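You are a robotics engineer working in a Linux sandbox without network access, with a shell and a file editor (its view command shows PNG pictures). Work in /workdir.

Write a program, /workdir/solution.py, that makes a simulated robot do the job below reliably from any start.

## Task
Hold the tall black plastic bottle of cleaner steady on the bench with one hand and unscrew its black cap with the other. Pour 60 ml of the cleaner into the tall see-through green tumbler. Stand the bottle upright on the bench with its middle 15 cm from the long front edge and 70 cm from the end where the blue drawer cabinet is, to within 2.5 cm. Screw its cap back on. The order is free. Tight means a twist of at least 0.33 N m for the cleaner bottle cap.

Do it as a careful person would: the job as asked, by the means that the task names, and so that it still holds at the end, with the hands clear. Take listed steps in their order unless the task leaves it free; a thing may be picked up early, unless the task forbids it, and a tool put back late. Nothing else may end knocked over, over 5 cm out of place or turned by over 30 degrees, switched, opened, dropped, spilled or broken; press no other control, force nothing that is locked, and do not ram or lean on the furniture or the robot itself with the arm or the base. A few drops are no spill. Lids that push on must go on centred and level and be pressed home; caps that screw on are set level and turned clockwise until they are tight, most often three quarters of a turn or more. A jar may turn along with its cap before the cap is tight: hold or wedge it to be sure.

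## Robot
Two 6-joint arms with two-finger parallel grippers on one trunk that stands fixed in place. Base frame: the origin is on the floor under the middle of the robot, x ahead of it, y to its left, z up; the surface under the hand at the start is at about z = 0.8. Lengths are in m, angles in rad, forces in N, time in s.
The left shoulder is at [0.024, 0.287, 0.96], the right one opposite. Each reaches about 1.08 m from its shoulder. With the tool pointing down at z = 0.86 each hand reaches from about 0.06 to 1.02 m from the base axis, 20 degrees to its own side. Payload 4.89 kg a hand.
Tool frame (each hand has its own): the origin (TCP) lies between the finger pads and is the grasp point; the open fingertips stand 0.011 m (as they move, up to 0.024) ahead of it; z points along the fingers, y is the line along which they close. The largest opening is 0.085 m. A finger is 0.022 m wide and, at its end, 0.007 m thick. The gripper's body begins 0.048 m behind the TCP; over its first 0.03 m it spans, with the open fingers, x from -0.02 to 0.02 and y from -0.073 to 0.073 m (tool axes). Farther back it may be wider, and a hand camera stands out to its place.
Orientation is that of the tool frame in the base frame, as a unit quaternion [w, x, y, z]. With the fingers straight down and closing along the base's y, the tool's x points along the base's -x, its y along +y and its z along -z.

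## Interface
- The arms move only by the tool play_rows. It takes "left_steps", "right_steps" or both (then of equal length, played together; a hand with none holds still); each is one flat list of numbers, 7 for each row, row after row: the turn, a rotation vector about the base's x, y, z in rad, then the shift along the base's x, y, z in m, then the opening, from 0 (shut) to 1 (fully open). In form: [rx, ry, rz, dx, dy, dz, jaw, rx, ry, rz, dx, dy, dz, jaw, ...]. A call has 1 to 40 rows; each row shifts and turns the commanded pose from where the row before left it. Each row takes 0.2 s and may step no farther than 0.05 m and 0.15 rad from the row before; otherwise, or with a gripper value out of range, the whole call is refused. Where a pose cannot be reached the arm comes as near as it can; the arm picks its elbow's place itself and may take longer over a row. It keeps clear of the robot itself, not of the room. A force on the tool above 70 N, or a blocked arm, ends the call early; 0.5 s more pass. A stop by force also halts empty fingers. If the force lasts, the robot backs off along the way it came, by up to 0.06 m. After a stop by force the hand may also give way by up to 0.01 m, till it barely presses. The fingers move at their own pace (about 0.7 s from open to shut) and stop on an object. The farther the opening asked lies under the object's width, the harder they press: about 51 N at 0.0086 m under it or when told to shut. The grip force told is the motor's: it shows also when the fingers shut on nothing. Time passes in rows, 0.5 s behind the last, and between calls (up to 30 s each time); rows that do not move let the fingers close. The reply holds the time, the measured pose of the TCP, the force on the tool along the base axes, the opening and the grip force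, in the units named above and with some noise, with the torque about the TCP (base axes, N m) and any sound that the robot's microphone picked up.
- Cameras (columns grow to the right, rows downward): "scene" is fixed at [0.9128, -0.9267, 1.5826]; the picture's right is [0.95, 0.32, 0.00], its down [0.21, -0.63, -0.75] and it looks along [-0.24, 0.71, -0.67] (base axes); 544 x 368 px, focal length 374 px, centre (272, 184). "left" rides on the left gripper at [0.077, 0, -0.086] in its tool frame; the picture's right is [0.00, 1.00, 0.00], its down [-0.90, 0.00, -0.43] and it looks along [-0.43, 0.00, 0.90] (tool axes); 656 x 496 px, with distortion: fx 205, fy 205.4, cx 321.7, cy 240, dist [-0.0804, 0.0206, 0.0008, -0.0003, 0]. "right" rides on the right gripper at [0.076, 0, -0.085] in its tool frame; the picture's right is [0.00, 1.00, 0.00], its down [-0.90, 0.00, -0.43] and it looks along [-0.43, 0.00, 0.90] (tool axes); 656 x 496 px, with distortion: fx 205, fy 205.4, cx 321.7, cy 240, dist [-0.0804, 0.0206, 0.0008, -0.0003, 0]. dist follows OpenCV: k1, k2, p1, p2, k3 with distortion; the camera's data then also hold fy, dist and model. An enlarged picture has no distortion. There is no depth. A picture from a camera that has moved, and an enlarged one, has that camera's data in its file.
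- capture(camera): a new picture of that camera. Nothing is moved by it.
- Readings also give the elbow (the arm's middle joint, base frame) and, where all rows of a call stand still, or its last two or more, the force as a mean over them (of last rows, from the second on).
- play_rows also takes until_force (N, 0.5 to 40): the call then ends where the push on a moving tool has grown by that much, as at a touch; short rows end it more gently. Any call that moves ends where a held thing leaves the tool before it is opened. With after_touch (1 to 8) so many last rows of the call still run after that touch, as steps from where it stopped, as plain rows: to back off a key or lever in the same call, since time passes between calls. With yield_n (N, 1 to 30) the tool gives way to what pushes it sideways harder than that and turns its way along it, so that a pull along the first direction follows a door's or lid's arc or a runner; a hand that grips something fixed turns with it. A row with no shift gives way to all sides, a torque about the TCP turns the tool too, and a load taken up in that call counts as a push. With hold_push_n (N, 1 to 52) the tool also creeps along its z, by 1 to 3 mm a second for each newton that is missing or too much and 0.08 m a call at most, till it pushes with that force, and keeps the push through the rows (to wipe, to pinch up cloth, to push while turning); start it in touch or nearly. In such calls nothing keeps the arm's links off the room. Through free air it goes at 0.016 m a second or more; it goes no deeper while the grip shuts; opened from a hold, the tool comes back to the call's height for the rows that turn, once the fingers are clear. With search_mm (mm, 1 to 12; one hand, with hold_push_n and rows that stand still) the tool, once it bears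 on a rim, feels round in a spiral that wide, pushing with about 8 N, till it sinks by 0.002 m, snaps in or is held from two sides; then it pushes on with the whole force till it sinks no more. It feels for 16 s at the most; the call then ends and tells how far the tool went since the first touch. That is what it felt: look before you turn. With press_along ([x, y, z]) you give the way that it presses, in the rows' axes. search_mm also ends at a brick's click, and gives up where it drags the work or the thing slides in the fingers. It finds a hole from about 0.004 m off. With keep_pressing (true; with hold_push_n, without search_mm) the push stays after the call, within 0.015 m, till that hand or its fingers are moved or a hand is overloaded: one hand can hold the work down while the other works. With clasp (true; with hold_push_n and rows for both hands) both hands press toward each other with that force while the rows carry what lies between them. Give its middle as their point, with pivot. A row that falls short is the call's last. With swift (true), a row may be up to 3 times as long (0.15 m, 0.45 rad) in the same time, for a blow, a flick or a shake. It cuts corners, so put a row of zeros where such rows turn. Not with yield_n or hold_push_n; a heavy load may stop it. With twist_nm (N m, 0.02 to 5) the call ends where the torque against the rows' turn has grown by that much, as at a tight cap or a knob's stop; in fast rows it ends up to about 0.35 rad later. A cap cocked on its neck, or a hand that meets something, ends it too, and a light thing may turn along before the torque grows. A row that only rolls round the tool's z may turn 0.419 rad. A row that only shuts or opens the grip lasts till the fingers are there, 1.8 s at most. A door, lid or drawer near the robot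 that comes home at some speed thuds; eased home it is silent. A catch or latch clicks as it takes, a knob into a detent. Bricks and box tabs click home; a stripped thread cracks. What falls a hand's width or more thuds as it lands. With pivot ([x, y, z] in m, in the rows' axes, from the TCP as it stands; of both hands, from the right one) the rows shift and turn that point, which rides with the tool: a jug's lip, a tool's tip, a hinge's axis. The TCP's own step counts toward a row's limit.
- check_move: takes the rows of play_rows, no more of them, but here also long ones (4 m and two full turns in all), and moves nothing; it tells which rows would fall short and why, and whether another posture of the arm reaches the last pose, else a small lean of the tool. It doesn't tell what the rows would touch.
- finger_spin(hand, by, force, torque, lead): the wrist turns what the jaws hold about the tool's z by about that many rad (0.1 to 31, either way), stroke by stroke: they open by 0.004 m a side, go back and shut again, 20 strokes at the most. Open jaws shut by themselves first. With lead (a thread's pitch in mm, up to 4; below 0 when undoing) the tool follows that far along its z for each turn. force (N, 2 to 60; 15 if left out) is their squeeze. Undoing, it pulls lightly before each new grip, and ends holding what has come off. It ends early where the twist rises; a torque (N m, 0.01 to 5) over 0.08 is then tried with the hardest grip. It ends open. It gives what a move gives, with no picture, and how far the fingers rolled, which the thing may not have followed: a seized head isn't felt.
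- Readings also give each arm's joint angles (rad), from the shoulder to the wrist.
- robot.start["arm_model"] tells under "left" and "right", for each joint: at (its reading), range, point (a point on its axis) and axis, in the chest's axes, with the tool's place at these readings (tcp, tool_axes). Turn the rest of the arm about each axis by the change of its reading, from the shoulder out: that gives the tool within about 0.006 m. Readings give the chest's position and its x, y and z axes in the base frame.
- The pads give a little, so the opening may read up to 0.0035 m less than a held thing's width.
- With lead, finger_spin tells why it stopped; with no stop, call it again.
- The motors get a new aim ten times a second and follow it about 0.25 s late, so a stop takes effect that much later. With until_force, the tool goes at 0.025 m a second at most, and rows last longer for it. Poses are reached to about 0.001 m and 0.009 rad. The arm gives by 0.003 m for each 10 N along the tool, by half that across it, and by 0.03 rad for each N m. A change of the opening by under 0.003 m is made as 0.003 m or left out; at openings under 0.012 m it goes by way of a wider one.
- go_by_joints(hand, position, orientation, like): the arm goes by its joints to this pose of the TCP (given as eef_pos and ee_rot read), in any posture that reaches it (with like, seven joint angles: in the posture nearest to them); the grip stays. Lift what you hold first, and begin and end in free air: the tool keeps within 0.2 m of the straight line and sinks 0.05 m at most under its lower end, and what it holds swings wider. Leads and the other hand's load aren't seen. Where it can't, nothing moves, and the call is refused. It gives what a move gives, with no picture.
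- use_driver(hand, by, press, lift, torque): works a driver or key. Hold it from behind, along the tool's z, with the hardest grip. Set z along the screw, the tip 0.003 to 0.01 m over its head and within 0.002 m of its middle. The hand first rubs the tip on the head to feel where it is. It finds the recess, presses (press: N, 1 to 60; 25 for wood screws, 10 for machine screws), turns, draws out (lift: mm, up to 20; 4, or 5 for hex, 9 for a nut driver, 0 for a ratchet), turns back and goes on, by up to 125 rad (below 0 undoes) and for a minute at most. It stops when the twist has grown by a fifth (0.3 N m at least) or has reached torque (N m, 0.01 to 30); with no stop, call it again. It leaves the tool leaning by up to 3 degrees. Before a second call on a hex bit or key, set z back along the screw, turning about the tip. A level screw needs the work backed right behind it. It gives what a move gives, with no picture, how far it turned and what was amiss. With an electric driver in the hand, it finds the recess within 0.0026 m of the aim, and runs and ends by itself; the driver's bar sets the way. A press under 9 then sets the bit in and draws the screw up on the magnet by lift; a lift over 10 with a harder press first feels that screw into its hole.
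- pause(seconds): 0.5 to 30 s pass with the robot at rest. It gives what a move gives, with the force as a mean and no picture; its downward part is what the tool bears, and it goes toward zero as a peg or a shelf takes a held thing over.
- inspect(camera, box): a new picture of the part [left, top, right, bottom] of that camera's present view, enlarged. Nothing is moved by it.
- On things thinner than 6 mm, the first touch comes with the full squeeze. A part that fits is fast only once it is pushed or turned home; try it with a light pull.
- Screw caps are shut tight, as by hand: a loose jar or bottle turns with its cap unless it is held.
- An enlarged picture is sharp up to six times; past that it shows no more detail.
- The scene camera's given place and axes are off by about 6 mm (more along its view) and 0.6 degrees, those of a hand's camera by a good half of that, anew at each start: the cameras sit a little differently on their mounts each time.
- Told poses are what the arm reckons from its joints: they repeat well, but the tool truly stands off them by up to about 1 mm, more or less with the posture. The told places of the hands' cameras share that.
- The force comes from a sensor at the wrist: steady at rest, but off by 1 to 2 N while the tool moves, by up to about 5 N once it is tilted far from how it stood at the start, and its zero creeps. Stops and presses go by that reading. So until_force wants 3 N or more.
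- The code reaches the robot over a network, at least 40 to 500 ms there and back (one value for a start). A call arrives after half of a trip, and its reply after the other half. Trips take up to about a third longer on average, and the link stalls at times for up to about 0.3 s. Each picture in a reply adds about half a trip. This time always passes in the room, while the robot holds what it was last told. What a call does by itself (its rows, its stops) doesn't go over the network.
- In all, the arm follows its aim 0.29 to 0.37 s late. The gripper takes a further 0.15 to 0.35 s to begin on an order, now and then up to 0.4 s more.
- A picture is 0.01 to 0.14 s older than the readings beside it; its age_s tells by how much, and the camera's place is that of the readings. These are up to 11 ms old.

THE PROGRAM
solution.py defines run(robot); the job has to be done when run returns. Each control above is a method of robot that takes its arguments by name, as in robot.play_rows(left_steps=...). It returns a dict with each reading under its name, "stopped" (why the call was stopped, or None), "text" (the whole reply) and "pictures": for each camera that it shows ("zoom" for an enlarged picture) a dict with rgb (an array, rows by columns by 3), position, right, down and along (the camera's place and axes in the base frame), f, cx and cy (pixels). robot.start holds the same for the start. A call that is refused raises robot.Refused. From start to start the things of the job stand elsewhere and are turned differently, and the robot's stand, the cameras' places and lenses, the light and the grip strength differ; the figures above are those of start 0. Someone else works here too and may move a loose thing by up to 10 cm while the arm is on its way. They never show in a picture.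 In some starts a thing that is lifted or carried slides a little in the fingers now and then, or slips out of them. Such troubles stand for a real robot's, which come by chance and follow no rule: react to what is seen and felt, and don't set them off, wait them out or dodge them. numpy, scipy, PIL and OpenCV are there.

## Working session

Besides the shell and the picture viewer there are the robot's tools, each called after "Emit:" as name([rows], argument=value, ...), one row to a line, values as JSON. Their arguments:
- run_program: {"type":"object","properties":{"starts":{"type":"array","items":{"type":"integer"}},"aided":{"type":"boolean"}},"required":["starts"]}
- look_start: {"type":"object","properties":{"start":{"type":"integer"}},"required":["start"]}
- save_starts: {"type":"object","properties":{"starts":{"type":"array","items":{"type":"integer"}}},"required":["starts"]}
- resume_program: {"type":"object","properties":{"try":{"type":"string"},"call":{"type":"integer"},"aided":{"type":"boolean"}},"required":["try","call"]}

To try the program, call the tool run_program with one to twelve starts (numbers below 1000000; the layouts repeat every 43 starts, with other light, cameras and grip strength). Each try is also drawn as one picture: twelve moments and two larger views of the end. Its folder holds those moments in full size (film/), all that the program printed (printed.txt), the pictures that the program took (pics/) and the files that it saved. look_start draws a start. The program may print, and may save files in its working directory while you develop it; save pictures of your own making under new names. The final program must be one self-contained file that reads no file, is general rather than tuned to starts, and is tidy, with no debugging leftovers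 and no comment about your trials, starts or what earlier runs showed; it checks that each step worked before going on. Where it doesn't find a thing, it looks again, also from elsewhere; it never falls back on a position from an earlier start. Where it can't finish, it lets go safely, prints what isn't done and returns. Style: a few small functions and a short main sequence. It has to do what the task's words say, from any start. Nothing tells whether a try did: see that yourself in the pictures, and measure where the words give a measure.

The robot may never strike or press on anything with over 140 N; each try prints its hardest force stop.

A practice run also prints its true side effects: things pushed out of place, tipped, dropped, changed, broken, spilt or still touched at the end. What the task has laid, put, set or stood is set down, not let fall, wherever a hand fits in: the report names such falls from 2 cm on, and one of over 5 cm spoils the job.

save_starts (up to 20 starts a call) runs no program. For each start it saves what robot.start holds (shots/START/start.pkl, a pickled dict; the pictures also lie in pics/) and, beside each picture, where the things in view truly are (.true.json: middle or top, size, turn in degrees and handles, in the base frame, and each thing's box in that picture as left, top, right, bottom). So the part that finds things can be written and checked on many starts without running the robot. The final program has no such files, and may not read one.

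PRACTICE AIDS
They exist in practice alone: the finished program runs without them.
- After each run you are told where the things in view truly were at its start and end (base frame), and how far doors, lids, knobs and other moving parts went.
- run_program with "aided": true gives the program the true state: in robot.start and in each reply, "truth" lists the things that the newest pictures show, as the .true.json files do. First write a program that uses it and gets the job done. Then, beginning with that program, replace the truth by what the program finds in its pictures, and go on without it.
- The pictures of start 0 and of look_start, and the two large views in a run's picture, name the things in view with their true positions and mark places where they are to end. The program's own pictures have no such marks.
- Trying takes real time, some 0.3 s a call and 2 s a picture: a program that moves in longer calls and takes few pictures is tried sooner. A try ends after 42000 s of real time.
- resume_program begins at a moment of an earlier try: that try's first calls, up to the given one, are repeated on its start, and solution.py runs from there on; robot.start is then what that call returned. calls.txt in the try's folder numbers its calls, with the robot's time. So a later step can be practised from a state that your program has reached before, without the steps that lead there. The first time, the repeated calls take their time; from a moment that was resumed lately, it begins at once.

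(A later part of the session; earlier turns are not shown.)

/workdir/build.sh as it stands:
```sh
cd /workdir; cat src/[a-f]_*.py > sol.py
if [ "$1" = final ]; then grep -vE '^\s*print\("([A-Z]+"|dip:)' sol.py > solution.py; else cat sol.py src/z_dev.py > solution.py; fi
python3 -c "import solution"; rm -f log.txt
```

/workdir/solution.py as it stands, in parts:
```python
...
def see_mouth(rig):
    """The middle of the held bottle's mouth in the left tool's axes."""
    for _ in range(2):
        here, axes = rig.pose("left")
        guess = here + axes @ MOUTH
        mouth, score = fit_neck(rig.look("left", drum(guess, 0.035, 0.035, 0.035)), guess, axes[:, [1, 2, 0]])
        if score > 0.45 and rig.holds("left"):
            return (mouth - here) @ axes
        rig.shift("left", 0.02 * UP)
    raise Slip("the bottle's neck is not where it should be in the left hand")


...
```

```bash
cd /workdir; rm -rf src_v10; grep -n "def see_mouth" -A12 src/*.py; sed -i 's/if score > 0.45 and rig.holds("left"):/if score > 0.45 and (guess - mouth) @ axes[:, 0] < 0.02 and rig.holds("left"):/' src/[a-f]_*.py; sh build.sh final; python3 lint.py; awk 'length>120' solution.py; diff solution.py final_v10.py; cp solution.py final_v10.py; cp -r src src_v10
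```

```text
src/f_steps.py:85:def see_mouth(rig):
src/f_steps.py-86-    """The middle of the held bottle's mouth in the left tool's axes."""
src/f_steps.py-87-    for _ in range(2):
src/f_steps.py-88-        here, axes = rig.pose("left")
src/f_steps.py-89-        guess = here + axes @ MOUTH
src/f_steps.py-90-        mouth, score = fit_neck(rig.look("left", drum(guess, 0.035, 0.035, 0.035)), guess, axes[:, [1, 2, 0]])
src/f_steps.py-91-        print("MOUTH", (mouth - here) @ axes, score)
src/f_steps.py-92-        if score > 0.45 and rig.holds("left"):
src/f_steps.py-93-            return (mouth - here) @ axes
src/f_steps.py-94-        rig.shift("left", 0.02 * UP)
src/f_steps.py-95-    raise Slip("the bottle's neck is not where it should be in the left hand")
src/f_steps.py-96-
src/f_steps.py-97-
[(17, 'centre_over_bottle'), (17, 'screw_on'), (18, 'turn_cap_over'), (19, 'find_goal'), (19, 'fit_neck'), (20, 'pour'), (22, 'run'), (25, 'bring_bottle')] 104
599c599
<         if score > 0.45 and (guess - mouth) @ axes[:, 0] < 0.02 and rig.holds("left"):
---
>         if score > 0.45 and rig.holds("left"):
```

Emit:
run_program(starts=[282,300])

```text
start 282: the program ran to its end; ended at 423 s after 175 calls; force stops 0; side effects: none; picture: runs/066_start282/film.png
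truly, at the start (base frame, m): cleaner bottle middle [0.563, 0.006, 0.882], turned -95.0 degrees; rinse tumbler middle [0.947, 0.118, 0.846], turned -90.0 degrees; front bench strip top [0.53, -0.05, 0.8], turned -90.0 degrees; cleaner bottle cap middle [0.563, 0.006, 0.962], turned -95.0 degrees
truly, at the end (base frame, m): cleaner bottle middle [0.536, -0.149, 0.882], turned -94.0 degrees; rinse tumbler middle [0.947, 0.118, 0.846], turned -90.0 degrees; front bench strip top [0.53, -0.05, 0.8], turned -90.0 degrees; cleaner bottle cap middle [0.536, -0.149, 0.962], turned -105.0 degrees; airbrush handle middle [0.757, 0.024, 0.806], turned -6.0 degrees; big cleaning brush middle [0.789, -0.13, 0.804], turned -4.0 degrees; small cleaning brush middle [0.774, -0.117, 0.803], turned -51.0 degrees; airbrush body middle [0.806, 0.003, 0.808], turned 101.0 degrees; air valve middle [0.786, 0.069, 0.806], turned 51.0 degrees; small plastic cup middle [0.817, -0.052, 0.816], turned -90.0 degrees; paper towel middle [0.825, -0.032, 0.803], its own corners [[0.7, 0.106, 0.8], [0.697, -0.148, 0.8], [0.949, -0.177, 0.8], [0.944, 0.09, 0.833]], 100% lying open; needle guide middle [0.829, 0.061, 0.803], turned -174.0 degrees; wooden clay tool middle [0.824, -0.199, 0.805], turned -94.0 degrees; blue paintbrush middle [0.839, -0.136, 0.803], turned -58.0 degrees; steel pick middle [0.831, -0.217, 0.803], turned -85.0 degrees; sculpting spatula middle [0.839, -0.228, 0.802], turned -84.0 degrees
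truly, parts that move: turntable plate turns from 0 (shut) to 360 (open) degrees: 0 at the start, 0 to 0 on the way, 0 at the end; pliers handle turns from 0 (shut) to 28 (open) degrees: -0 at the start, -0 to -0 on the way, -0 at the end; regulator knob turns from 0 (shut) to 280 (open) degrees: 0 at the start, 0 to 0 on the way, 0 at the end; spray trigger slides from 0 (shut) to 3 (open) mm: -0 at the start, -0 to -0 on the way, -0 at the end
Poured 59 ml.
Done.

start 300: the program ran to its end; ended at 390 s after 194 calls; force stops 0; side effects: none; picture: runs/066_start300/film.png
truly, at the start (base frame, m): cleaner bottle middle [0.521, 0.035, 0.882], turned 160.0 degrees; rinse tumbler middle [0.897, 0.168, 0.846], turned -90.0 degrees; front bench strip top [0.48, 0.0, 0.8], turned -90.0 degrees; cleaner bottle cap middle [0.521, 0.035, 0.962], turned 160.0 degrees; airbrush handle middle [0.707, 0.074, 0.806], turned -6.0 degrees; air valve middle [0.736, 0.119, 0.806], turned 51.0 degrees; needle case middle [0.784, 0.194, 0.808], turned 69.0 degrees; airbrush body middle [0.756, 0.053, 0.808], turned 101.0 degrees; needle guide middle [0.779, 0.111, 0.803], turned -174.0 degrees; small plastic cup middle [0.767, -0.002, 0.816], turned -90.0 degrees; spout cap middle [0.868, -0.315, 0.931], turned -90.0 degrees
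truly, at the end (base frame, m): cleaner bottle middle [0.48, -0.102, 0.882], turned 159.0 degrees; rinse tumbler middle [0.897, 0.168, 0.846], turned -90.0 degrees; front bench strip top [0.48, 0.0, 0.8], turned -90.0 degrees; cleaner bottle cap middle [0.48, -0.102, 0.962], turned 127.0 degrees; airbrush handle middle [0.707, 0.074, 0.806], turned -6.0 degrees; big cleaning brush middle [0.739, -0.08, 0.804], turned -4.0 degrees; small cleaning brush middle [0.724, -0.067, 0.803], turned -51.0 degrees; airbrush body middle [0.756, 0.053, 0.808], turned 101.0 degrees; air valve middle [0.736, 0.119, 0.806], turned 51.0 degrees; small plastic cup middle [0.767, -0.002, 0.816], turned -90.0 degrees; paper towel middle [0.775, 0.018, 0.803], its own corners [[0.65, 0.156, 0.8], [0.647, -0.098, 0.8], [0.899, -0.127, 0.8], [0.894, 0.14, 0.833]], 100% lying open; wooden clay tool middle [0.774, -0.149, 0.805], turned -94.0 degrees; needle guide middle [0.779, 0.111, 0.803], turned -174.0 degrees; blue paintbrush middle [0.789, -0.086, 0.803], turned -58.0 degrees; steel pick middle [0.781, -0.167, 0.803], turned -85.0 degrees; sculpting spatula middle [0.789, -0.178, 0.802], turned -84.0 degrees
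truly, parts that move: turntable plate turns from 0 (shut) to 360 (open) degrees: 0 at the start, 0 to 0 on the way, 0 at the end; spray trigger slides from 0 (shut) to 3 (open) mm: -0 at the start, -0 to -0 on the way, -0 at the end; regulator knob turns from 0 (shut) to 280 (open) degrees: 0 at the start, 0 to 0 on the way, 0 at the end; pliers handle turns from 0 (shut) to 28 (open) degrees: -0 at the start, -0 to -0 on the way, -0 at the end
Poured 60 ml.
Done.
```

Emit:
run_program(starts=[301,302,303,304,305,306,307,308,309,310,311,312])

```text
start 301: the program ran to its end; ended at 406 s after 179 calls; force stops 0; side effects: none; picture: runs/067_start301/film.png
truly, at the start (base frame, m): cleaner bottle middle [0.579, -0.015, 0.882], turned -36.0 degrees; rinse tumbler middle [0.947, 0.119, 0.846], turned -90.0 degrees; front bench strip top [0.53, -0.05, 0.8], turned -90.0 degrees; cleaner bottle cap middle [0.579, -0.015, 0.962], turned -36.0 degrees
truly, at the end (base frame, m): cleaner bottle middle [0.539, -0.141, 0.882], turned -35.0 degrees; rinse tumbler middle [0.947, 0.119, 0.846], turned -90.0 degrees; front bench strip top [0.53, -0.05, 0.8], turned -90.0 degrees; cleaner bottle cap middle [0.539, -0.141, 0.962], turned -48.0 degrees; airbrush handle middle [0.757, 0.024, 0.806], turned -6.0 degrees; big cleaning brush middle [0.789, -0.13, 0.804], turned -4.0 degrees; airbrush body middle [0.806, 0.003, 0.808], turned 101.0 degrees; air valve middle [0.786, 0.069, 0.806], turned 51.0 degrees; small plastic cup middle [0.817, -0.052, 0.816], turned -90.0 degrees; paper towel middle [0.825, -0.031, 0.803], its own corners [[0.7, 0.106, 0.8], [0.697, -0.148, 0.8], [0.949, -0.177, 0.8], [0.944, 0.09, 0.833]], 100% lying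 open; needle guide middle [0.829, 0.061, 0.803], turned -174.0 degrees; wooden clay tool middle [0.824, -0.199, 0.805], turned -94.0 degrees; blue paintbrush middle [0.839, -0.136, 0.803], turned -58.0 degrees; steel pick middle [0.831, -0.217, 0.803], turned -85.0 degrees; sculpting spatula middle [0.839, -0.227, 0.802], turned -84.0 degrees; needle case middle [0.834, 0.145, 0.808], turned 69.0 degrees
truly, parts that move: turntable plate turns from 0 (shut) to 360 (open) degrees: 0 at the start, 0 to 0 on the way, 0 at the end; pliers handle turns from 0 (shut) to 28 (open) degrees: -0 at the start, -0 to -0 on the way, -0 at the end; regulator knob turns from 0 (shut) to 280 (open) degrees: 0 at the start, 0 to 0 on the way, 0 at the end; spray trigger slides from 0 (shut) to 3 (open) mm: -0 at the start, -0 to -0 on the way, -0 at the end
Poured 60 ml.
Done.

start 302: the program ran to its end; ended at 388 s after 176 calls; force stops 0; side effects: none; picture: runs/067_start302/film.png
truly, at the start (base frame, m): cleaner bottle middle [0.499, 0.006, 0.882], turned -171.0 degrees; rinse tumbler middle [0.847, 0.118, 0.846], turned -90.0 degrees; front bench strip top [0.43, -0.05, 0.8], turned -90.0 degrees; cleaner bottle cap middle [0.499, 0.006, 0.962], turned -171.0 degrees; spout cap middle [0.818, -0.365, 0.931], turned -90.0 degrees
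truly, at the end (base frame, m): cleaner bottle middle [0.435, -0.152, 0.882], turned -168.0 degrees; rinse tumbler middle [0.847, 0.118, 0.846], turned -90.0 degrees; front bench strip top [0.43, -0.05, 0.8], turned -90.0 degrees; cleaner bottle cap middle [0.435, -0.152, 0.962], turned 177.0 degrees; airbrush handle middle [0.657, 0.024, 0.806], turned -6.0 degrees; big cleaning brush middle [0.689, -0.13, 0.804], turned -4.0 degrees; small cleaning brush middle [0.674, -0.117, 0.803], turned -51.0 degrees; airbrush body middle [0.706, 0.003, 0.808], turned 101.0 degrees; air valve middle [0.686, 0.069, 0.806], turned 51.0 degrees; small plastic cup middle [0.717, -0.052, 0.816], turned -90.0 degrees; paper towel middle [0.725, -0.032, 0.803], its own corners [[0.6, 0.106, 0.8], [0.597, -0.148, 0.8], [0.849, -0.177, 0.8], [0.844, 0.09, 0.833]], 100% lying open; needle guide middle [0.729, 0.061, 0.803], turned -174.0 degrees; wooden clay tool middle [0.724, -0.199, 0.805], turned -94.0 degrees; blue paintbrush middle [0.739, -0.136, 0.803], turned -58.0 degrees; steel pick middle [0.731, -0.217, 0.803], turned -85.0 degrees; sculpting spatula middle [0.739, -0.228, 0.802], turned -84.0 degrees
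truly, parts that move: turntable plate turns from 0 (shut) to 360 (open) degrees: 0 at the start, 0 to 0 on the way, 0 at the end; spray trigger slides from 0 (shut) to 3 (open) mm: -0 at the start, -0 to -0 on the way, -0 at the end; regulator knob turns from 0 (shut) to 280 (open) degrees: 0 at the start, 0 to 0 on the way, 0 at the end; drain lever turns from 0 (shut) to 90 (open) degrees: -0 at the start, -0 to -0 on the way, -0 at the end; compressor power key slides from 0 (shut) to 2 (open) mm: -0 at the start, -0 to -0 on the way, -0 at the end; pliers handle turns from 0 (shut) to 28 (open) degrees: -0 at the start, -0 to -0 on the way, -0 at the end
Poured 61 ml.
Done.

start 303: the program ran to its end; ended at 366 s after 176 calls; force stops 0; side effects: none; picture: runs/067_start303/film.png
truly, at the start (base frame, m): cleaner bottle middle [0.499, -0.116, 0.882], turned 68.0 degrees; rinse tumbler middle [0.897, 0.018, 0.846], turned -90.0 degrees; front bench strip top [0.48, -0.15, 0.8], turned -90.0 degrees; cleaner bottle cap middle [0.499, -0.116, 0.962], turned 68.0 degrees; spout cap middle [0.868, -0.465, 0.931], turned -90.0 degrees; airbrush handle middle [0.707, -0.076, 0.806], turned -6.0 degrees; air valve middle [0.736, -0.031, 0.806], turned 51.0 degrees; wooden clay tool middle [0.774, -0.299, 0.805], turned -94.0 degrees; sculpting spatula middle [0.789, -0.328, 0.802], turned -84.0 degrees; steel pick middle [0.781, -0.317, 0.803], turned -85.0 degrees
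truly, at the end (base frame, m): cleaner bottle middle [0.487, -0.255, 0.882], turned 67.0 degrees; rinse tumbler middle [0.897, 0.018, 0.846], turned -90.0 degrees; front bench strip top [0.48, -0.15, 0.8], turned -90.0 degrees; cleaner bottle cap middle [0.487, -0.255, 0.962], turned 68.0 degrees; airbrush handle middle [0.707, -0.076, 0.806], turned -6.0 degrees; big cleaning brush middle [0.739, -0.23, 0.804], turned -4.0 degrees; airbrush body middle [0.756, -0.097, 0.808], turned 101.0 degrees; air valve middle [0.736, -0.031, 0.806], turned 51.0 degrees; small plastic cup middle [0.767, -0.153, 0.816], turned -48.0 degrees; paper towel middle [0.775, -0.132, 0.803], its own corners [[0.65, 0.006, 0.8], [0.647, -0.248, 0.8], [0.899, -0.277, 0.8], [0.894, -0.01, 0.833]], 100% lying open; wooden clay tool middle [0.774, -0.299, 0.805], turned -94.0 degrees; needle guide middle [0.779, -0.039, 0.803], turned -174.0 degrees; blue paintbrush middle [0.789, -0.236, 0.803], turned -57.0 degrees; steel pick middle [0.781, -0.317, 0.803], turned -85.0 degrees; sculpting spatula middle [0.789, -0.328, 0.802], turned -84.0 degrees; needle case middle [0.784, 0.044, 0.808], turned 69.0 degrees
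truly, parts that move: turntable plate turns from 0 (shut) to 360 (open) degrees: 0 at the start, 0 to 0 on the way, 0 at the end; spray trigger slides from 0 (shut) to 3 (open) mm: -0 at the start, -0 to -0 on the way, -0 at the end; regulator knob turns from 0 (shut) to 280 (open) degrees: 0 at the start, 0 to 0 on the way, 0 at the end; drain lever turns from 0 (shut) to 90 (open) degrees: -0 at the start, -0 to -0 on the way, -0 at the end; compressor power key slides from 0 (shut) to 2 (open) mm: -0 at the start, -0 to -0 on the way, -0 at the end; pliers handle turns from 0 (shut) to 28 (open) degrees: -0 at the start, -0 to -0 on the way, -0 at the end
Poured 62 ml.
Done.

start 304: the program ran to its end; ended at 365 s after 176 calls; force stops 0; side effects: none; picture: runs/067_start304/film.png
truly, at the start (base frame, m): cleaner bottle middle [0.587, 0.001, 0.882], turned -118.0 degrees; rinse tumbler middle [0.947, 0.118, 0.846], turned -90.0 degrees; front bench strip top [0.53, -0.05, 0.8], turned -90.0 degrees; cleaner bottle cap middle [0.587, 0.001, 0.962], turned -118.0 degrees; big cleaning brush middle [0.789, -0.13, 0.804], turned -4.0 degrees; wooden clay tool middle [0.824, -0.199, 0.805], turned -94.0 degrees; steel pick middle [0.831, -0.217, 0.803], turned -85.0 degrees; sculpting spatula middle [0.839, -0.228, 0.802], turned -84.0 degrees; small plastic cup middle [0.817, -0.052, 0.816], turned -90.0 degrees
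truly, at the end (base frame, m): cleaner bottle middle [0.533, -0.149, 0.882], turned -130.0 degrees; rinse tumbler middle [0.947, 0.118, 0.846], turned -90.0 degrees; front bench strip top [0.53, -0.05, 0.8], turned -90.0 degrees; cleaner bottle cap middle [0.533, -0.149, 0.962], turned -140.0 degrees; airbrush handle middle [0.757, 0.024, 0.806], turned -6.0 degrees; big cleaning brush middle [0.789, -0.13, 0.804], turned -4.0 degrees; small cleaning brush middle [0.774, -0.117, 0.803], turned -51.0 degrees; airbrush body middle [0.806, 0.003, 0.808], turned 101.0 degrees; air valve middle [0.786, 0.069, 0.806], turned 51.0 degrees; small plastic cup middle [0.817, -0.052, 0.816], turned -90.0 degrees; spring guide middle [0.806, 0.052, 0.805], turned 9.0 degrees; paper towel middle [0.825, -0.032, 0.803], its own corners [[0.7, 0.106, 0.8], [0.697, -0.148, 0.8], [0.949, -0.177, 0.8], [0.944, 0.09, 0.833]], 100% lying open; needle guide middle [0.829, 0.061, 0.803], turned -174.0 degrees; wooden clay tool middle [0.824, -0.199, 0.805], turned -94.0 degrees; blue paintbrush middle [0.839, -0.136, 0.803], turned -58.0 degrees; steel pick middle [0.831, -0.217, 0.803], turned -85.0 degrees
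truly, parts that move: turntable plate turns from 0 (shut) to 360 (open) degrees: 0 at the start, 0 to 0 on the way, 0 at the end; regulator knob turns from 0 (shut) to 280 (open) degrees: 0 at the start, 0 to 0 on the way, 0 at the end; spray trigger slides from 0 (shut) to 3 (open) mm: -0 at the start, -0 to -0 on the way, -0 at the end; pliers handle turns from 0 (shut) to 28 (open) degrees: -0 at the start, -0 to -0 on the way, -0 at the end
Poured 60 ml.
Done.

start 305: the program ran to its end; ended at 395 s after 176 calls; force stops 0; side effects: none; picture: runs/067_start305/film.png
truly, at the start (base frame, m): cleaner bottle middle [0.599, -0.034, 0.882], turned -101.0 degrees; rinse tumbler middle [0.947, 0.068, 0.846], turned -90.0 degrees; front bench strip top [0.53, -0.1, 0.8], turned -90.0 degrees; cleaner bottle cap middle [0.599, -0.034, 0.962], turned -101.0 degrees
truly, at the end (base frame, m): cleaner bottle middle [0.536, -0.199, 0.882], turned -97.0 degrees; rinse tumbler middle [0.947, 0.068, 0.846], turned -90.0 degrees; front bench strip top [0.53, -0.1, 0.8], turned -90.0 degrees; cleaner bottle cap middle [0.536, -0.199, 0.962], turned -114.0 degrees; airbrush handle middle [0.757, -0.026, 0.806], turned -6.0 degrees; big cleaning brush middle [0.789, -0.18, 0.804], turned -4.0 degrees; airbrush body middle [0.806, -0.047, 0.808], turned 101.0 degrees; air valve middle [0.786, 0.019, 0.806], turned 51.0 degrees; small plastic cup middle [0.817, -0.102, 0.816], turned -90.0 degrees; paper towel middle [0.825, -0.082, 0.803], its own corners [[0.7, 0.056, 0.8], [0.697, -0.198, 0.8], [0.949, -0.227, 0.8], [0.944, 0.04, 0.833]], 100% lying open; needle guide middle [0.829, 0.011, 0.803], turned -174.0 degrees; wooden clay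 tool middle [0.824, -0.249, 0.805], turned -94.0 degrees; blue paintbrush middle [0.839, -0.186, 0.803], turned -58.0 degrees; steel pick middle [0.831, -0.267, 0.803], turned -85.0 degrees; sculpting spatula middle [0.839, -0.278, 0.802], turned -84.0 degrees; needle case middle [0.834, 0.094, 0.808], turned 69.0 degrees
truly, parts that move: turntable plate turns from 0 (shut) to 360 (open) degrees: 0 at the start, 0 to 0 on the way, 0 at the end; spray trigger slides from 0 (shut) to 3 (open) mm: -0 at the start, -0 to -0 on the way, -0 at the end; regulator knob turns from 0 (shut) to 280 (open) degrees: 0 at the start, 0 to 0 on the way, 0 at the end; compressor power key slides from 0 (shut) to 2 (open) mm: -0 at the start, -0 to -0 on the way, -0 at the end; pliers handle turns from 0 (shut) to 28 (open) degrees: -0 at the start, -0 to -0 on the way, -0 at the end
Poured 59 ml.
Done.

start 306: the program ran to its end; ended at 358 s after 176 calls; force stops 0; side effects: none; picture: runs/067_start306/film.png
truly, at the start (base frame, m): cleaner bottle middle [0.507, -0.066, 0.882], turned 151.0 degrees; rinse tumbler middle [0.897, 0.069, 0.846], turned -90.0 degrees; front bench strip top [0.48, -0.1, 0.8], turned -90.0 degrees; cleaner bottle cap middle [0.507, -0.066, 0.962], turned 151.0 degrees
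truly, at the end (base frame, m): cleaner bottle middle [0.484, -0.205, 0.882], turned 156.0 degrees; rinse tumbler middle [0.897, 0.069, 0.846], turned -90.0 degrees; front bench strip top [0.48, -0.1, 0.8], turned -90.0 degrees; cleaner bottle cap middle [0.484, -0.205, 0.962], turned 154.0 degrees; airbrush handle middle [0.707, -0.026, 0.806], turned -6.0 degrees; big cleaning brush middle [0.739, -0.18, 0.804], turned -4.0 degrees; airbrush body middle [0.756, -0.047, 0.808], turned 101.0 degrees; air valve middle [0.736, 0.019, 0.806], turned 51.0 degrees; small plastic cup middle [0.767, -0.102, 0.816], turned -90.0 degrees; paper towel middle [0.775, -0.081, 0.803], its own corners [[0.65, 0.056, 0.8], [0.647, -0.198, 0.8], [0.899, -0.227, 0.8], [0.894, 0.04, 0.833]], 100% lying open; wooden clay tool middle [0.774, -0.249, 0.805], turned -94.0 degrees; needle guide middle [0.779, 0.011, 0.803], turned -174.0 degrees; blue paintbrush middle [0.789, -0.186, 0.803], turned -58.0 degrees; steel pick middle [0.781, -0.267, 0.803], turned -85.0 degrees; sculpting spatula middle [0.789, -0.277, 0.802], turned -84.0 degrees; needle case middle [0.784, 0.095, 0.808], turned 69.0 degrees
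truly, parts that move: turntable plate turns from 0 (shut) to 360 (open) degrees: 0 at the start, 0 to 0 on the way, 0 at the end; spray trigger slides from 0 (shut) to 3 (open) mm: -0 at the start, -0 to -0 on the way, -0 at the end; regulator knob turns from 0 (shut) to 280 (open) degrees: 0 at the start, 0 to 0 on the way, 0 at the end; drain lever turns from 0 (shut) to 90 (open) degrees: -0 at the start, -0 to -0 on the way, -0 at the end; compressor power key slides from 0 (shut) to 2 (open) mm: -0 at the start, -0 to -0 on the way, -0 at the end; pliers handle turns from 0 (shut) to 28 (open) degrees: -0 at the start, -0 to -0 on the way, -0 at the end
Poured 60 ml.
Done.

start 307: the program ran to its end; ended at 453 s after 197 calls; force stops 0; side effects: none; picture: runs/067_start307/film.png
truly, at the start (base frame, m): cleaner bottle middle [0.642, -0.103, 0.882], turned 99.0 degrees; rinse tumbler middle [0.997, 0.018, 0.846], turned -90.0 degrees; front bench strip top [0.58, -0.15, 0.8], turned -90.0 degrees; cleaner bottle cap middle [0.642, -0.103, 0.962], turned 99.0 degrees
truly, at the end (base frame, m): cleaner bottle middle [0.578, -0.257, 0.882], turned 86.0 degrees; rinse tumbler middle [0.997, 0.018, 0.846], turned -90.0 degrees; front bench strip top [0.58, -0.15, 0.8], turned -90.0 degrees; cleaner bottle cap middle [0.578, -0.257, 0.962], turned 83.0 degrees; airbrush handle middle [0.807, -0.076, 0.806], turned -6.0 degrees; big cleaning brush middle [0.839, -0.23, 0.804], turned -4.0 degrees; small cleaning brush middle [0.824, -0.217, 0.803], turned -51.0 degrees; airbrush body middle [0.856, -0.097, 0.808], turned 101.0 degrees; air valve middle [0.836, -0.031, 0.806], turned 51.0 degrees; small plastic cup middle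 [0.867, -0.152, 0.816], turned -90.0 degrees; paper towel middle [0.875, -0.132, 0.803], its own corners [[0.75, 0.006, 0.8], [0.747, -0.248, 0.8], [0.999, -0.277, 0.8], [0.994, -0.01, 0.833]], 100% lying open; wooden clay tool middle [0.874, -0.299, 0.805], turned -94.0 degrees; needle guide middle [0.879, -0.039, 0.803], turned -174.0 degrees; blue paintbrush middle [0.889, -0.236, 0.803], turned -58.0 degrees; steel pick middle [0.881, -0.317, 0.803], turned -85.0 degrees; sculpting spatula middle [0.889, -0.328, 0.802], turned -84.0 degrees
truly, parts that move: turntable plate turns from 0 (shut) to 360 (open) degrees: 0 at the start, 0 to 0 on the way, 0 at the end; spray trigger slides from 0 (shut) to 3 (open) mm: -0 at the start, -0 to -0 on the way, -0 at the end; pliers handle turns from 0 (shut) to 28 (open) degrees: -0 at the start, -0 to -0 on the way, -0 at the end
Poured 60 ml.
Done.

start 308: the program ran to its end; ended at 440 s after 224 calls; force stops 0; side effects: none; picture: runs/067_start308/film.png
truly, at the start (base frame, m): cleaner bottle middle [0.498, 0.041, 0.882], turned 84.0 degrees; rinse tumbler middle [0.847, 0.168, 0.846], turned -90.0 degrees; front bench strip top [0.43, 0.0, 0.8], turned -90.0 degrees; cleaner bottle cap middle [0.498, 0.041, 0.962], turned 84.0 degrees; spout cap middle [0.818, -0.315, 0.931], turned -90.0 degrees; needle case middle [0.734, 0.194, 0.808], turned 69.0 degrees; wooden clay tool middle [0.724, -0.149, 0.805], turned -94.0 degrees; green paint jar cap middle [0.847, 0.236, 0.872], turned -15.0 degrees; small cleaning brush middle [0.674, -0.067, 0.803], turned -51.0 degrees; big cleaning brush middle [0.689, -0.08, 0.804], turned -4.0 degrees; steel pick middle [0.731, -0.167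, 0.803], turned -85.0 degrees; sculpting spatula middle [0.739, -0.178, 0.802], turned -84.0 degrees; air valve middle [0.686, 0.119, 0.806], turned 51.0 degrees; pliers handle middle [0.754, -0.198, 0.806], turned to -0.0 degrees (shut 0.0, open 28.0); teal paint bottle cap middle [0.889, 0.211, 0.897], turned -90.0 degrees; pliers middle [0.747, -0.214, 0.805], turned -73.0 degrees
truly, at the end (base frame, m): cleaner bottle middle [0.439, -0.097, 0.882], turned 86.0 degrees; rinse tumbler middle [0.847, 0.168, 0.846], turned -90.0 degrees; front bench strip top [0.43, 0.0, 0.8], turned -90.0 degrees; cleaner bottle cap middle [0.439, -0.097, 0.962], turned 66.0 degrees; airbrush handle middle [0.657, 0.074, 0.806], turned -6.0 degrees; big cleaning brush middle [0.689, -0.08, 0.804], turned -4.0 degrees; small cleaning brush middle [0.674, -0.067, 0.803], turned -51.0 degrees; airbrush body middle [0.706, 0.053, 0.808], turned 101.0 degrees; air valve middle [0.686, 0.119, 0.806], turned 51.0 degrees; small plastic cup middle [0.717, -0.002, 0.816], turned -90.0 degrees; paper towel middle [0.725, 0.018, 0.803], its own corners [[0.6, 0.156, 0.8], [0.597, -0.098, 0.8], [0.849, -0.127, 0.8], [0.844, 0.14, 0.833]], 100% lying open; needle guide middle [0.729, 0.111, 0.803], turned -174.0 degrees; wooden clay tool middle [0.724, -0.149, 0.805], turned -94.0 degrees; blue paintbrush middle [0.739, -0.086, 0.803], turned -58.0 degrees; steel pick middle [0.731, -0.167, 0.803], turned -85.0 degrees; sculpting spatula middle [0.739, -0.178, 0.802], turned -84.0 degrees
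truly, parts that move: pliers handle turns from 0 (shut) to 28 (open) degrees: -0 at the start, -0 to -0 on the way, -0 at the end; turntable plate turns from 0 (shut) to 360 (open) degrees: 0 at the start, 0 to 0 on the way, 0 at the end; spray trigger slides from 0 (shut) to 3 (open) mm: -0 at the start, -0 to -0 on the way, -0 at the end; compressor power key slides from 0 (shut) to 2 (open) mm: -0 at the start, -0 to -0 on the way, -0 at the end; regulator knob turns from 0 (shut) to 280 (open) degrees: 0 at the start, 0 to 0 on the way, 0 at the end
Poured 60 ml.
The cap has to be picked up: the right hand lost its hold.
The cap has to be picked up: the right hand lost its hold.
The cap has to be picked up: the right hand lost its hold.
Done.

start 309: the program ran to its end; ended at 208 s after 119 calls; force stops 0; side effects: none; picture: runs/067_start309/film.png
truly, at the start (base frame, m): cleaner bottle middle [0.655, 0.065, 0.882], turned 33.0 degrees; rinse tumbler middle [1.047, 0.168, 0.846], turned -90.0 degrees; front bench strip top [0.63, 0.0, 0.8], turned -90.0 degrees; cleaner bottle cap middle [0.655, 0.065, 0.962], turned 33.0 degrees; airbrush handle middle [0.857, 0.074, 0.806], turned -6.0 degrees; air valve middle [0.886, 0.119, 0.806], turned 51.0 degrees
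truly, at the end (base frame, m): 
truly, parts that move: turntable plate turns from 0 (shut) to 360 (open) degrees: 0 at the start, 0 to 0 on the way, 0 at the end; spray trigger slides from 0 (shut) to 3 (open) mm: -0 at the start, -0 to -0 on the way, -0 at the end; pliers handle turns from 0 (shut) to 28 (open) degrees: -0 at the start, -0 to -0 on the way, -0 at the end
The cap has to be picked up: the right hand lost its hold.
Trouble: the right hand lost its hold.
Not done: unscrewing the cap, pouring 60 ml, screwing the cap on, leaving the bottle at its place.

start 310: the program ran to its end; ended at 340 s after 174 calls; force stops 0; side effects: none; picture: runs/067_start310/film.png
truly, at the start (base frame, m): cleaner bottle middle [0.494, 0.089, 0.882], turned -121.0 degrees; rinse tumbler middle [0.897, 0.218, 0.846], turned -90.0 degrees; front bench strip top [0.48, 0.05, 0.8], turned -90.0 degrees; cleaner bottle cap middle [0.494, 0.089, 0.962], turned -121.0 degrees; spout cap middle [0.868, -0.265, 0.931], turned -90.0 degrees; airbrush handle middle [0.707, 0.124, 0.806], turned -6.0 degrees; air valve middle [0.736, 0.169, 0.806], turned 51.0 degrees
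truly, at the end (base frame, m): cleaner bottle middle [0.48, -0.053, 0.882], turned -130.0 degrees; rinse tumbler middle [0.897, 0.218, 0.846], turned -90.0 degrees; front bench strip top [0.48, 0.05, 0.8], turned -90.0 degrees; cleaner bottle cap middle [0.48, -0.053, 0.962], turned -138.0 degrees; airbrush handle middle [0.707, 0.124, 0.806], turned -6.0 degrees; big cleaning brush middle [0.739, -0.03, 0.804], turned -4.0 degrees; small cleaning brush middle [0.724, -0.017, 0.803], turned -51.0 degrees; airbrush body middle [0.756, 0.103, 0.808], turned 101.0 degrees; air valve middle [0.736, 0.169, 0.806], turned 51.0 degrees; small plastic cup middle [0.767, 0.048, 0.816], turned -90.0 degrees; paper towel middle [0.775, 0.068, 0.803], its own corners [[0.65, 0.206, 0.8], [0.647, -0.048, 0.8], [0.899, -0.077, 0.8], [0.894, 0.19, 0.833]], 100% lying open; needle guide middle [0.779, 0.161, 0.803], turned -174.0 degrees; wooden clay tool middle [0.774, -0.099, 0.805], turned -94.0 degrees; blue paintbrush middle [0.789, -0.036, 0.803], turned -58.0 degrees; steel pick middle [0.781, -0.117, 0.803], turned -85.0 degrees; sculpting spatula middle [0.789, -0.128, 0.802], turned -84.0 degrees
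truly, parts that move: turntable plate turns from 0 (shut) to 360 (open) degrees: 0 at the start, 0 to 0 on the way, 0 at the end; regulator knob turns from 0 (shut) to 280 (open) degrees: 0 at the start, 0 to 0 on the way, 0 at the end; spray trigger slides from 0 (shut) to 3 (open) mm: -0 at the start, -0 to -0 on the way, -0 at the end; pliers handle turns from 0 (shut) to 28 (open) degrees: -0 at the start, -0 to -0 on the way, -0 at the end
Poured 57 ml.
Done.

start 311: the program ran to its end; ended at 398 s after 176 calls; force stops 0; side effects: none; picture: runs/067_start311/film.png
truly, at the start (base frame, m): cleaner bottle middle [0.596, -0.084, 0.882], turned 139.0 degrees; rinse tumbler middle [0.947, 0.018, 0.846], turned -90.0 degrees; front bench strip top [0.53, -0.15, 0.8], turned -90.0 degrees; cleaner bottle cap middle [0.596, -0.084, 0.962], turned 139.0 degrees
truly, at the end (base frame, m): cleaner bottle middle [0.527, -0.245, 0.882], turned 122.0 degrees; rinse tumbler middle [0.947, 0.018, 0.846], turned -90.0 degrees; front bench strip top [0.53, -0.15, 0.8], turned -90.0 degrees; cleaner bottle cap middle [0.527, -0.245, 0.962], turned 127.0 degrees; airbrush handle middle [0.757, -0.076, 0.806], turned -6.0 degrees; big cleaning brush middle [0.789, -0.23, 0.804], turned -4.0 degrees; small cleaning brush middle [0.774, -0.217, 0.803], turned -51.0 degrees; airbrush body middle [0.806, -0.097, 0.808], turned 101.0 degrees; air valve middle [0.786, -0.031, 0.806], turned 51.0 degrees; small plastic cup middle [0.817, -0.152, 0.816], turned -90.0 degrees; paper towel middle [0.825, -0.132, 0.803], its own corners [[0.7, 0.006, 0.8], [0.697, -0.248, 0.8], [0.949, -0.277, 0.8], [0.944, -0.01, 0.833]], 100% lying open;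 needle guide middle [0.829, -0.039, 0.803], turned -174.0 degrees; wooden clay tool middle [0.824, -0.299, 0.805], turned -94.0 degrees; blue paintbrush middle [0.839, -0.236, 0.803], turned -58.0 degrees; steel pick middle [0.831, -0.317, 0.803], turned -85.0 degrees; sculpting spatula middle [0.839, -0.328, 0.802], turned -84.0 degrees
truly, parts that move: turntable plate turns from 0 (shut) to 360 (open) degrees: 0 at the start, 0 to 0 on the way, 0 at the end; spray trigger slides from 0 (shut) to 3 (open) mm: -0 at the start, -0 to -0 on the way, -0 at the end; regulator knob turns from 0 (shut) to 280 (open) degrees: 0 at the start, 0 to 0 on the way, 0 at the end; compressor power key slides from 0 (shut) to 2 (open) mm: -0 at the start, -0 to -0 on the way, -0 at the end; pliers handle turns from 0 (shut) to 28 (open) degrees: -0 at the start, -0 to -0 on the way, -0 at the end
Poured 62 ml.
Done.

start 312: the program ran to its end; ended at 341 s after 175 calls; force stops 0; side effects: none; picture: runs/067_start312/film.png
truly, at the start (base frame, m): cleaner bottle middle [0.499, -0.01, 0.882], turned -166.0 degrees; rinse tumbler middle [0.847, 0.118, 0.846], turned -90.0 degrees; front bench strip top [0.43, -0.05, 0.8], turned -90.0 degrees; cleaner bottle cap middle [0.499, -0.01, 0.962], turned -166.0 degrees; needle case middle [0.734, 0.144, 0.808], turned 69.0 degrees; air valve middle [0.686, 0.069, 0.806], turned 51.0 degrees; airbrush handle middle [0.657, 0.024, 0.806], turned -6.0 degrees; green paint jar cap middle [0.847, 0.186, 0.872], turned -15.0 degrees; needle guide middle [0.729, 0.061, 0.803], turned -174.0 degrees; spout cap middle [0.818, -0.365, 0.931], turned -90.0 degrees; airbrush body middle [0.706, 0.003,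 0.808], turned 101.0 degrees
truly, at the end (base frame, m): cleaner bottle middle [0.428, -0.15, 0.882], turned -166.0 degrees; rinse tumbler middle [0.847, 0.118, 0.846], turned -90.0 degrees; front bench strip top [0.43, -0.05, 0.8], turned -90.0 degrees; cleaner bottle cap middle [0.428, -0.15, 0.962], turned 140.0 degrees; airbrush handle middle [0.657, 0.024, 0.806], turned -6.0 degrees; big cleaning brush middle [0.689, -0.13, 0.804], turned -4.0 degrees; small cleaning brush middle [0.674, -0.117, 0.803], turned -51.0 degrees; airbrush body middle [0.706, 0.003, 0.808], turned 101.0 degrees; air valve middle [0.686, 0.069, 0.806], turned 51.0 degrees; small plastic cup middle [0.717, -0.053, 0.816], turned -73.0 degrees; paper towel middle [0.725, -0.032, 0.803], its own corners [[0.6, 0.106, 0.8], [0.597, -0.148, 0.8], [0.849, -0.177, 0.8], [0.844, 0.09, 0.833]], 100% lying open; needle guide middle [0.729, 0.061, 0.803], turned -174.0 degrees; wooden clay tool middle [0.724, -0.199, 0.805], turned -94.0 degrees; blue paintbrush middle [0.739, -0.135, 0.803], turned -57.0 degrees; steel pick middle [0.731, -0.217, 0.803], turned -85.0 degrees; sculpting spatula middle [0.739, -0.228, 0.802], turned -84.0 degrees
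truly, parts that move: turntable plate turns from 0 (shut) to 360 (open) degrees: 0 at the start, 0 to 0 on the way, 0 at the end; spray trigger slides from 0 (shut) to 3 (open) mm: -0 at the start, -0 to -0 on the way, -0 at the end; regulator knob turns from 0 (shut) to 280 (open) degrees: 0 at the start, 0 to 0 on the way, 0 at the end; drain lever turns from 0 (shut) to 90 (open) degrees: -0 at the start, -0 to -0 on the way, -0 at the end; compressor power key slides from 0 (shut) to 2 (open) mm: -0 at the start, -0 to -0 on the way, -0 at the end; pliers handle turns from 0 (shut) to 28 (open) degrees: -0 at the start, -0 to -0 on the way, -0 at the end
Poured 59 ml.
Done.
```

```bash
cd /workdir; sed -n 55,125p runs/067_start309/calls.txt | cut -c1-260; ls runs/067_start309/pics | grep png | tr '\n' ' '
```

```text
55 78.7 s play_rows
56 79.8 s play_rows
57 81.0 s play_rows
58 82.1 s play_rows
59 83.2 s play_rows
60 84.3 s play_rows
61 85.3 s play_rows
62 86.5 s play_rows
63 87.5 s play_rows
64 88.6 s play_rows
65 89.8 s play_rows
66 90.8 s play_rows
67 91.9 s play_rows
68 93.0 s play_rows
69 94.1 s play_rows
70 95.2 s play_rows
71 96.3 s play_rows
72 97.5 s play_rows
73 98.6 s play_rows
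74 99.7 s play_rows
75 100.8 s play_rows
76 104.1 s play_rows
77 106.7 s play_rows
78 109.5 s play_rows
79 111.5 s play_rows
80 113.0 s play_rows
81 113.4 s capture
82 117.5 s play_rows
83 119.2 s play_rows
84 120.7 s play_rows
85 121.9 s play_rows
86 123.0 s play_rows
87 124.0 s play_rows
88 125.2 s play_rows
89 126.3 s play_rows
90 127.3 s play_rows
91 128.6 s play_rows
92 129.6 s play_rows
93 130.8 s play_rows
94 131.9 s play_rows
95 133.0 s play_rows
96 134.1 s play_rows
97 135.2 s play_rows
98 136.3 s play_rows
99 137.4 s play_rows
100 138.6 s play_rows
101 139.8 s play_rows
102 140.9 s play_rows
103 141.9 s play_rows
104 143.1 s play_rows
105 144.1 s play_rows
106 145.2 s play_rows
107 146.3 s play_rows
108 147.4 s play_rows
109 148.5 s play_rows
110 150.0 s play_rows
111 189.2 s finger_spin
112 190.7 s play_rows
113 194.8 s play_rows
114 198.0 s play_rows
115 198.7 s play_rows
116 200.6 s play_rows
117 203.1 s play_rows
118 204.8 s play_rows
119 207.5 s play_rows
000_left.png 000_right.png 000_scene.png 002_right.png 005_right.png 007_right.png 011_zoom.png 012_zoom.png 018_right.png 021_right.png 023_right.png 026_right.png 057_right.png 059_right.png 099_right.png 
```

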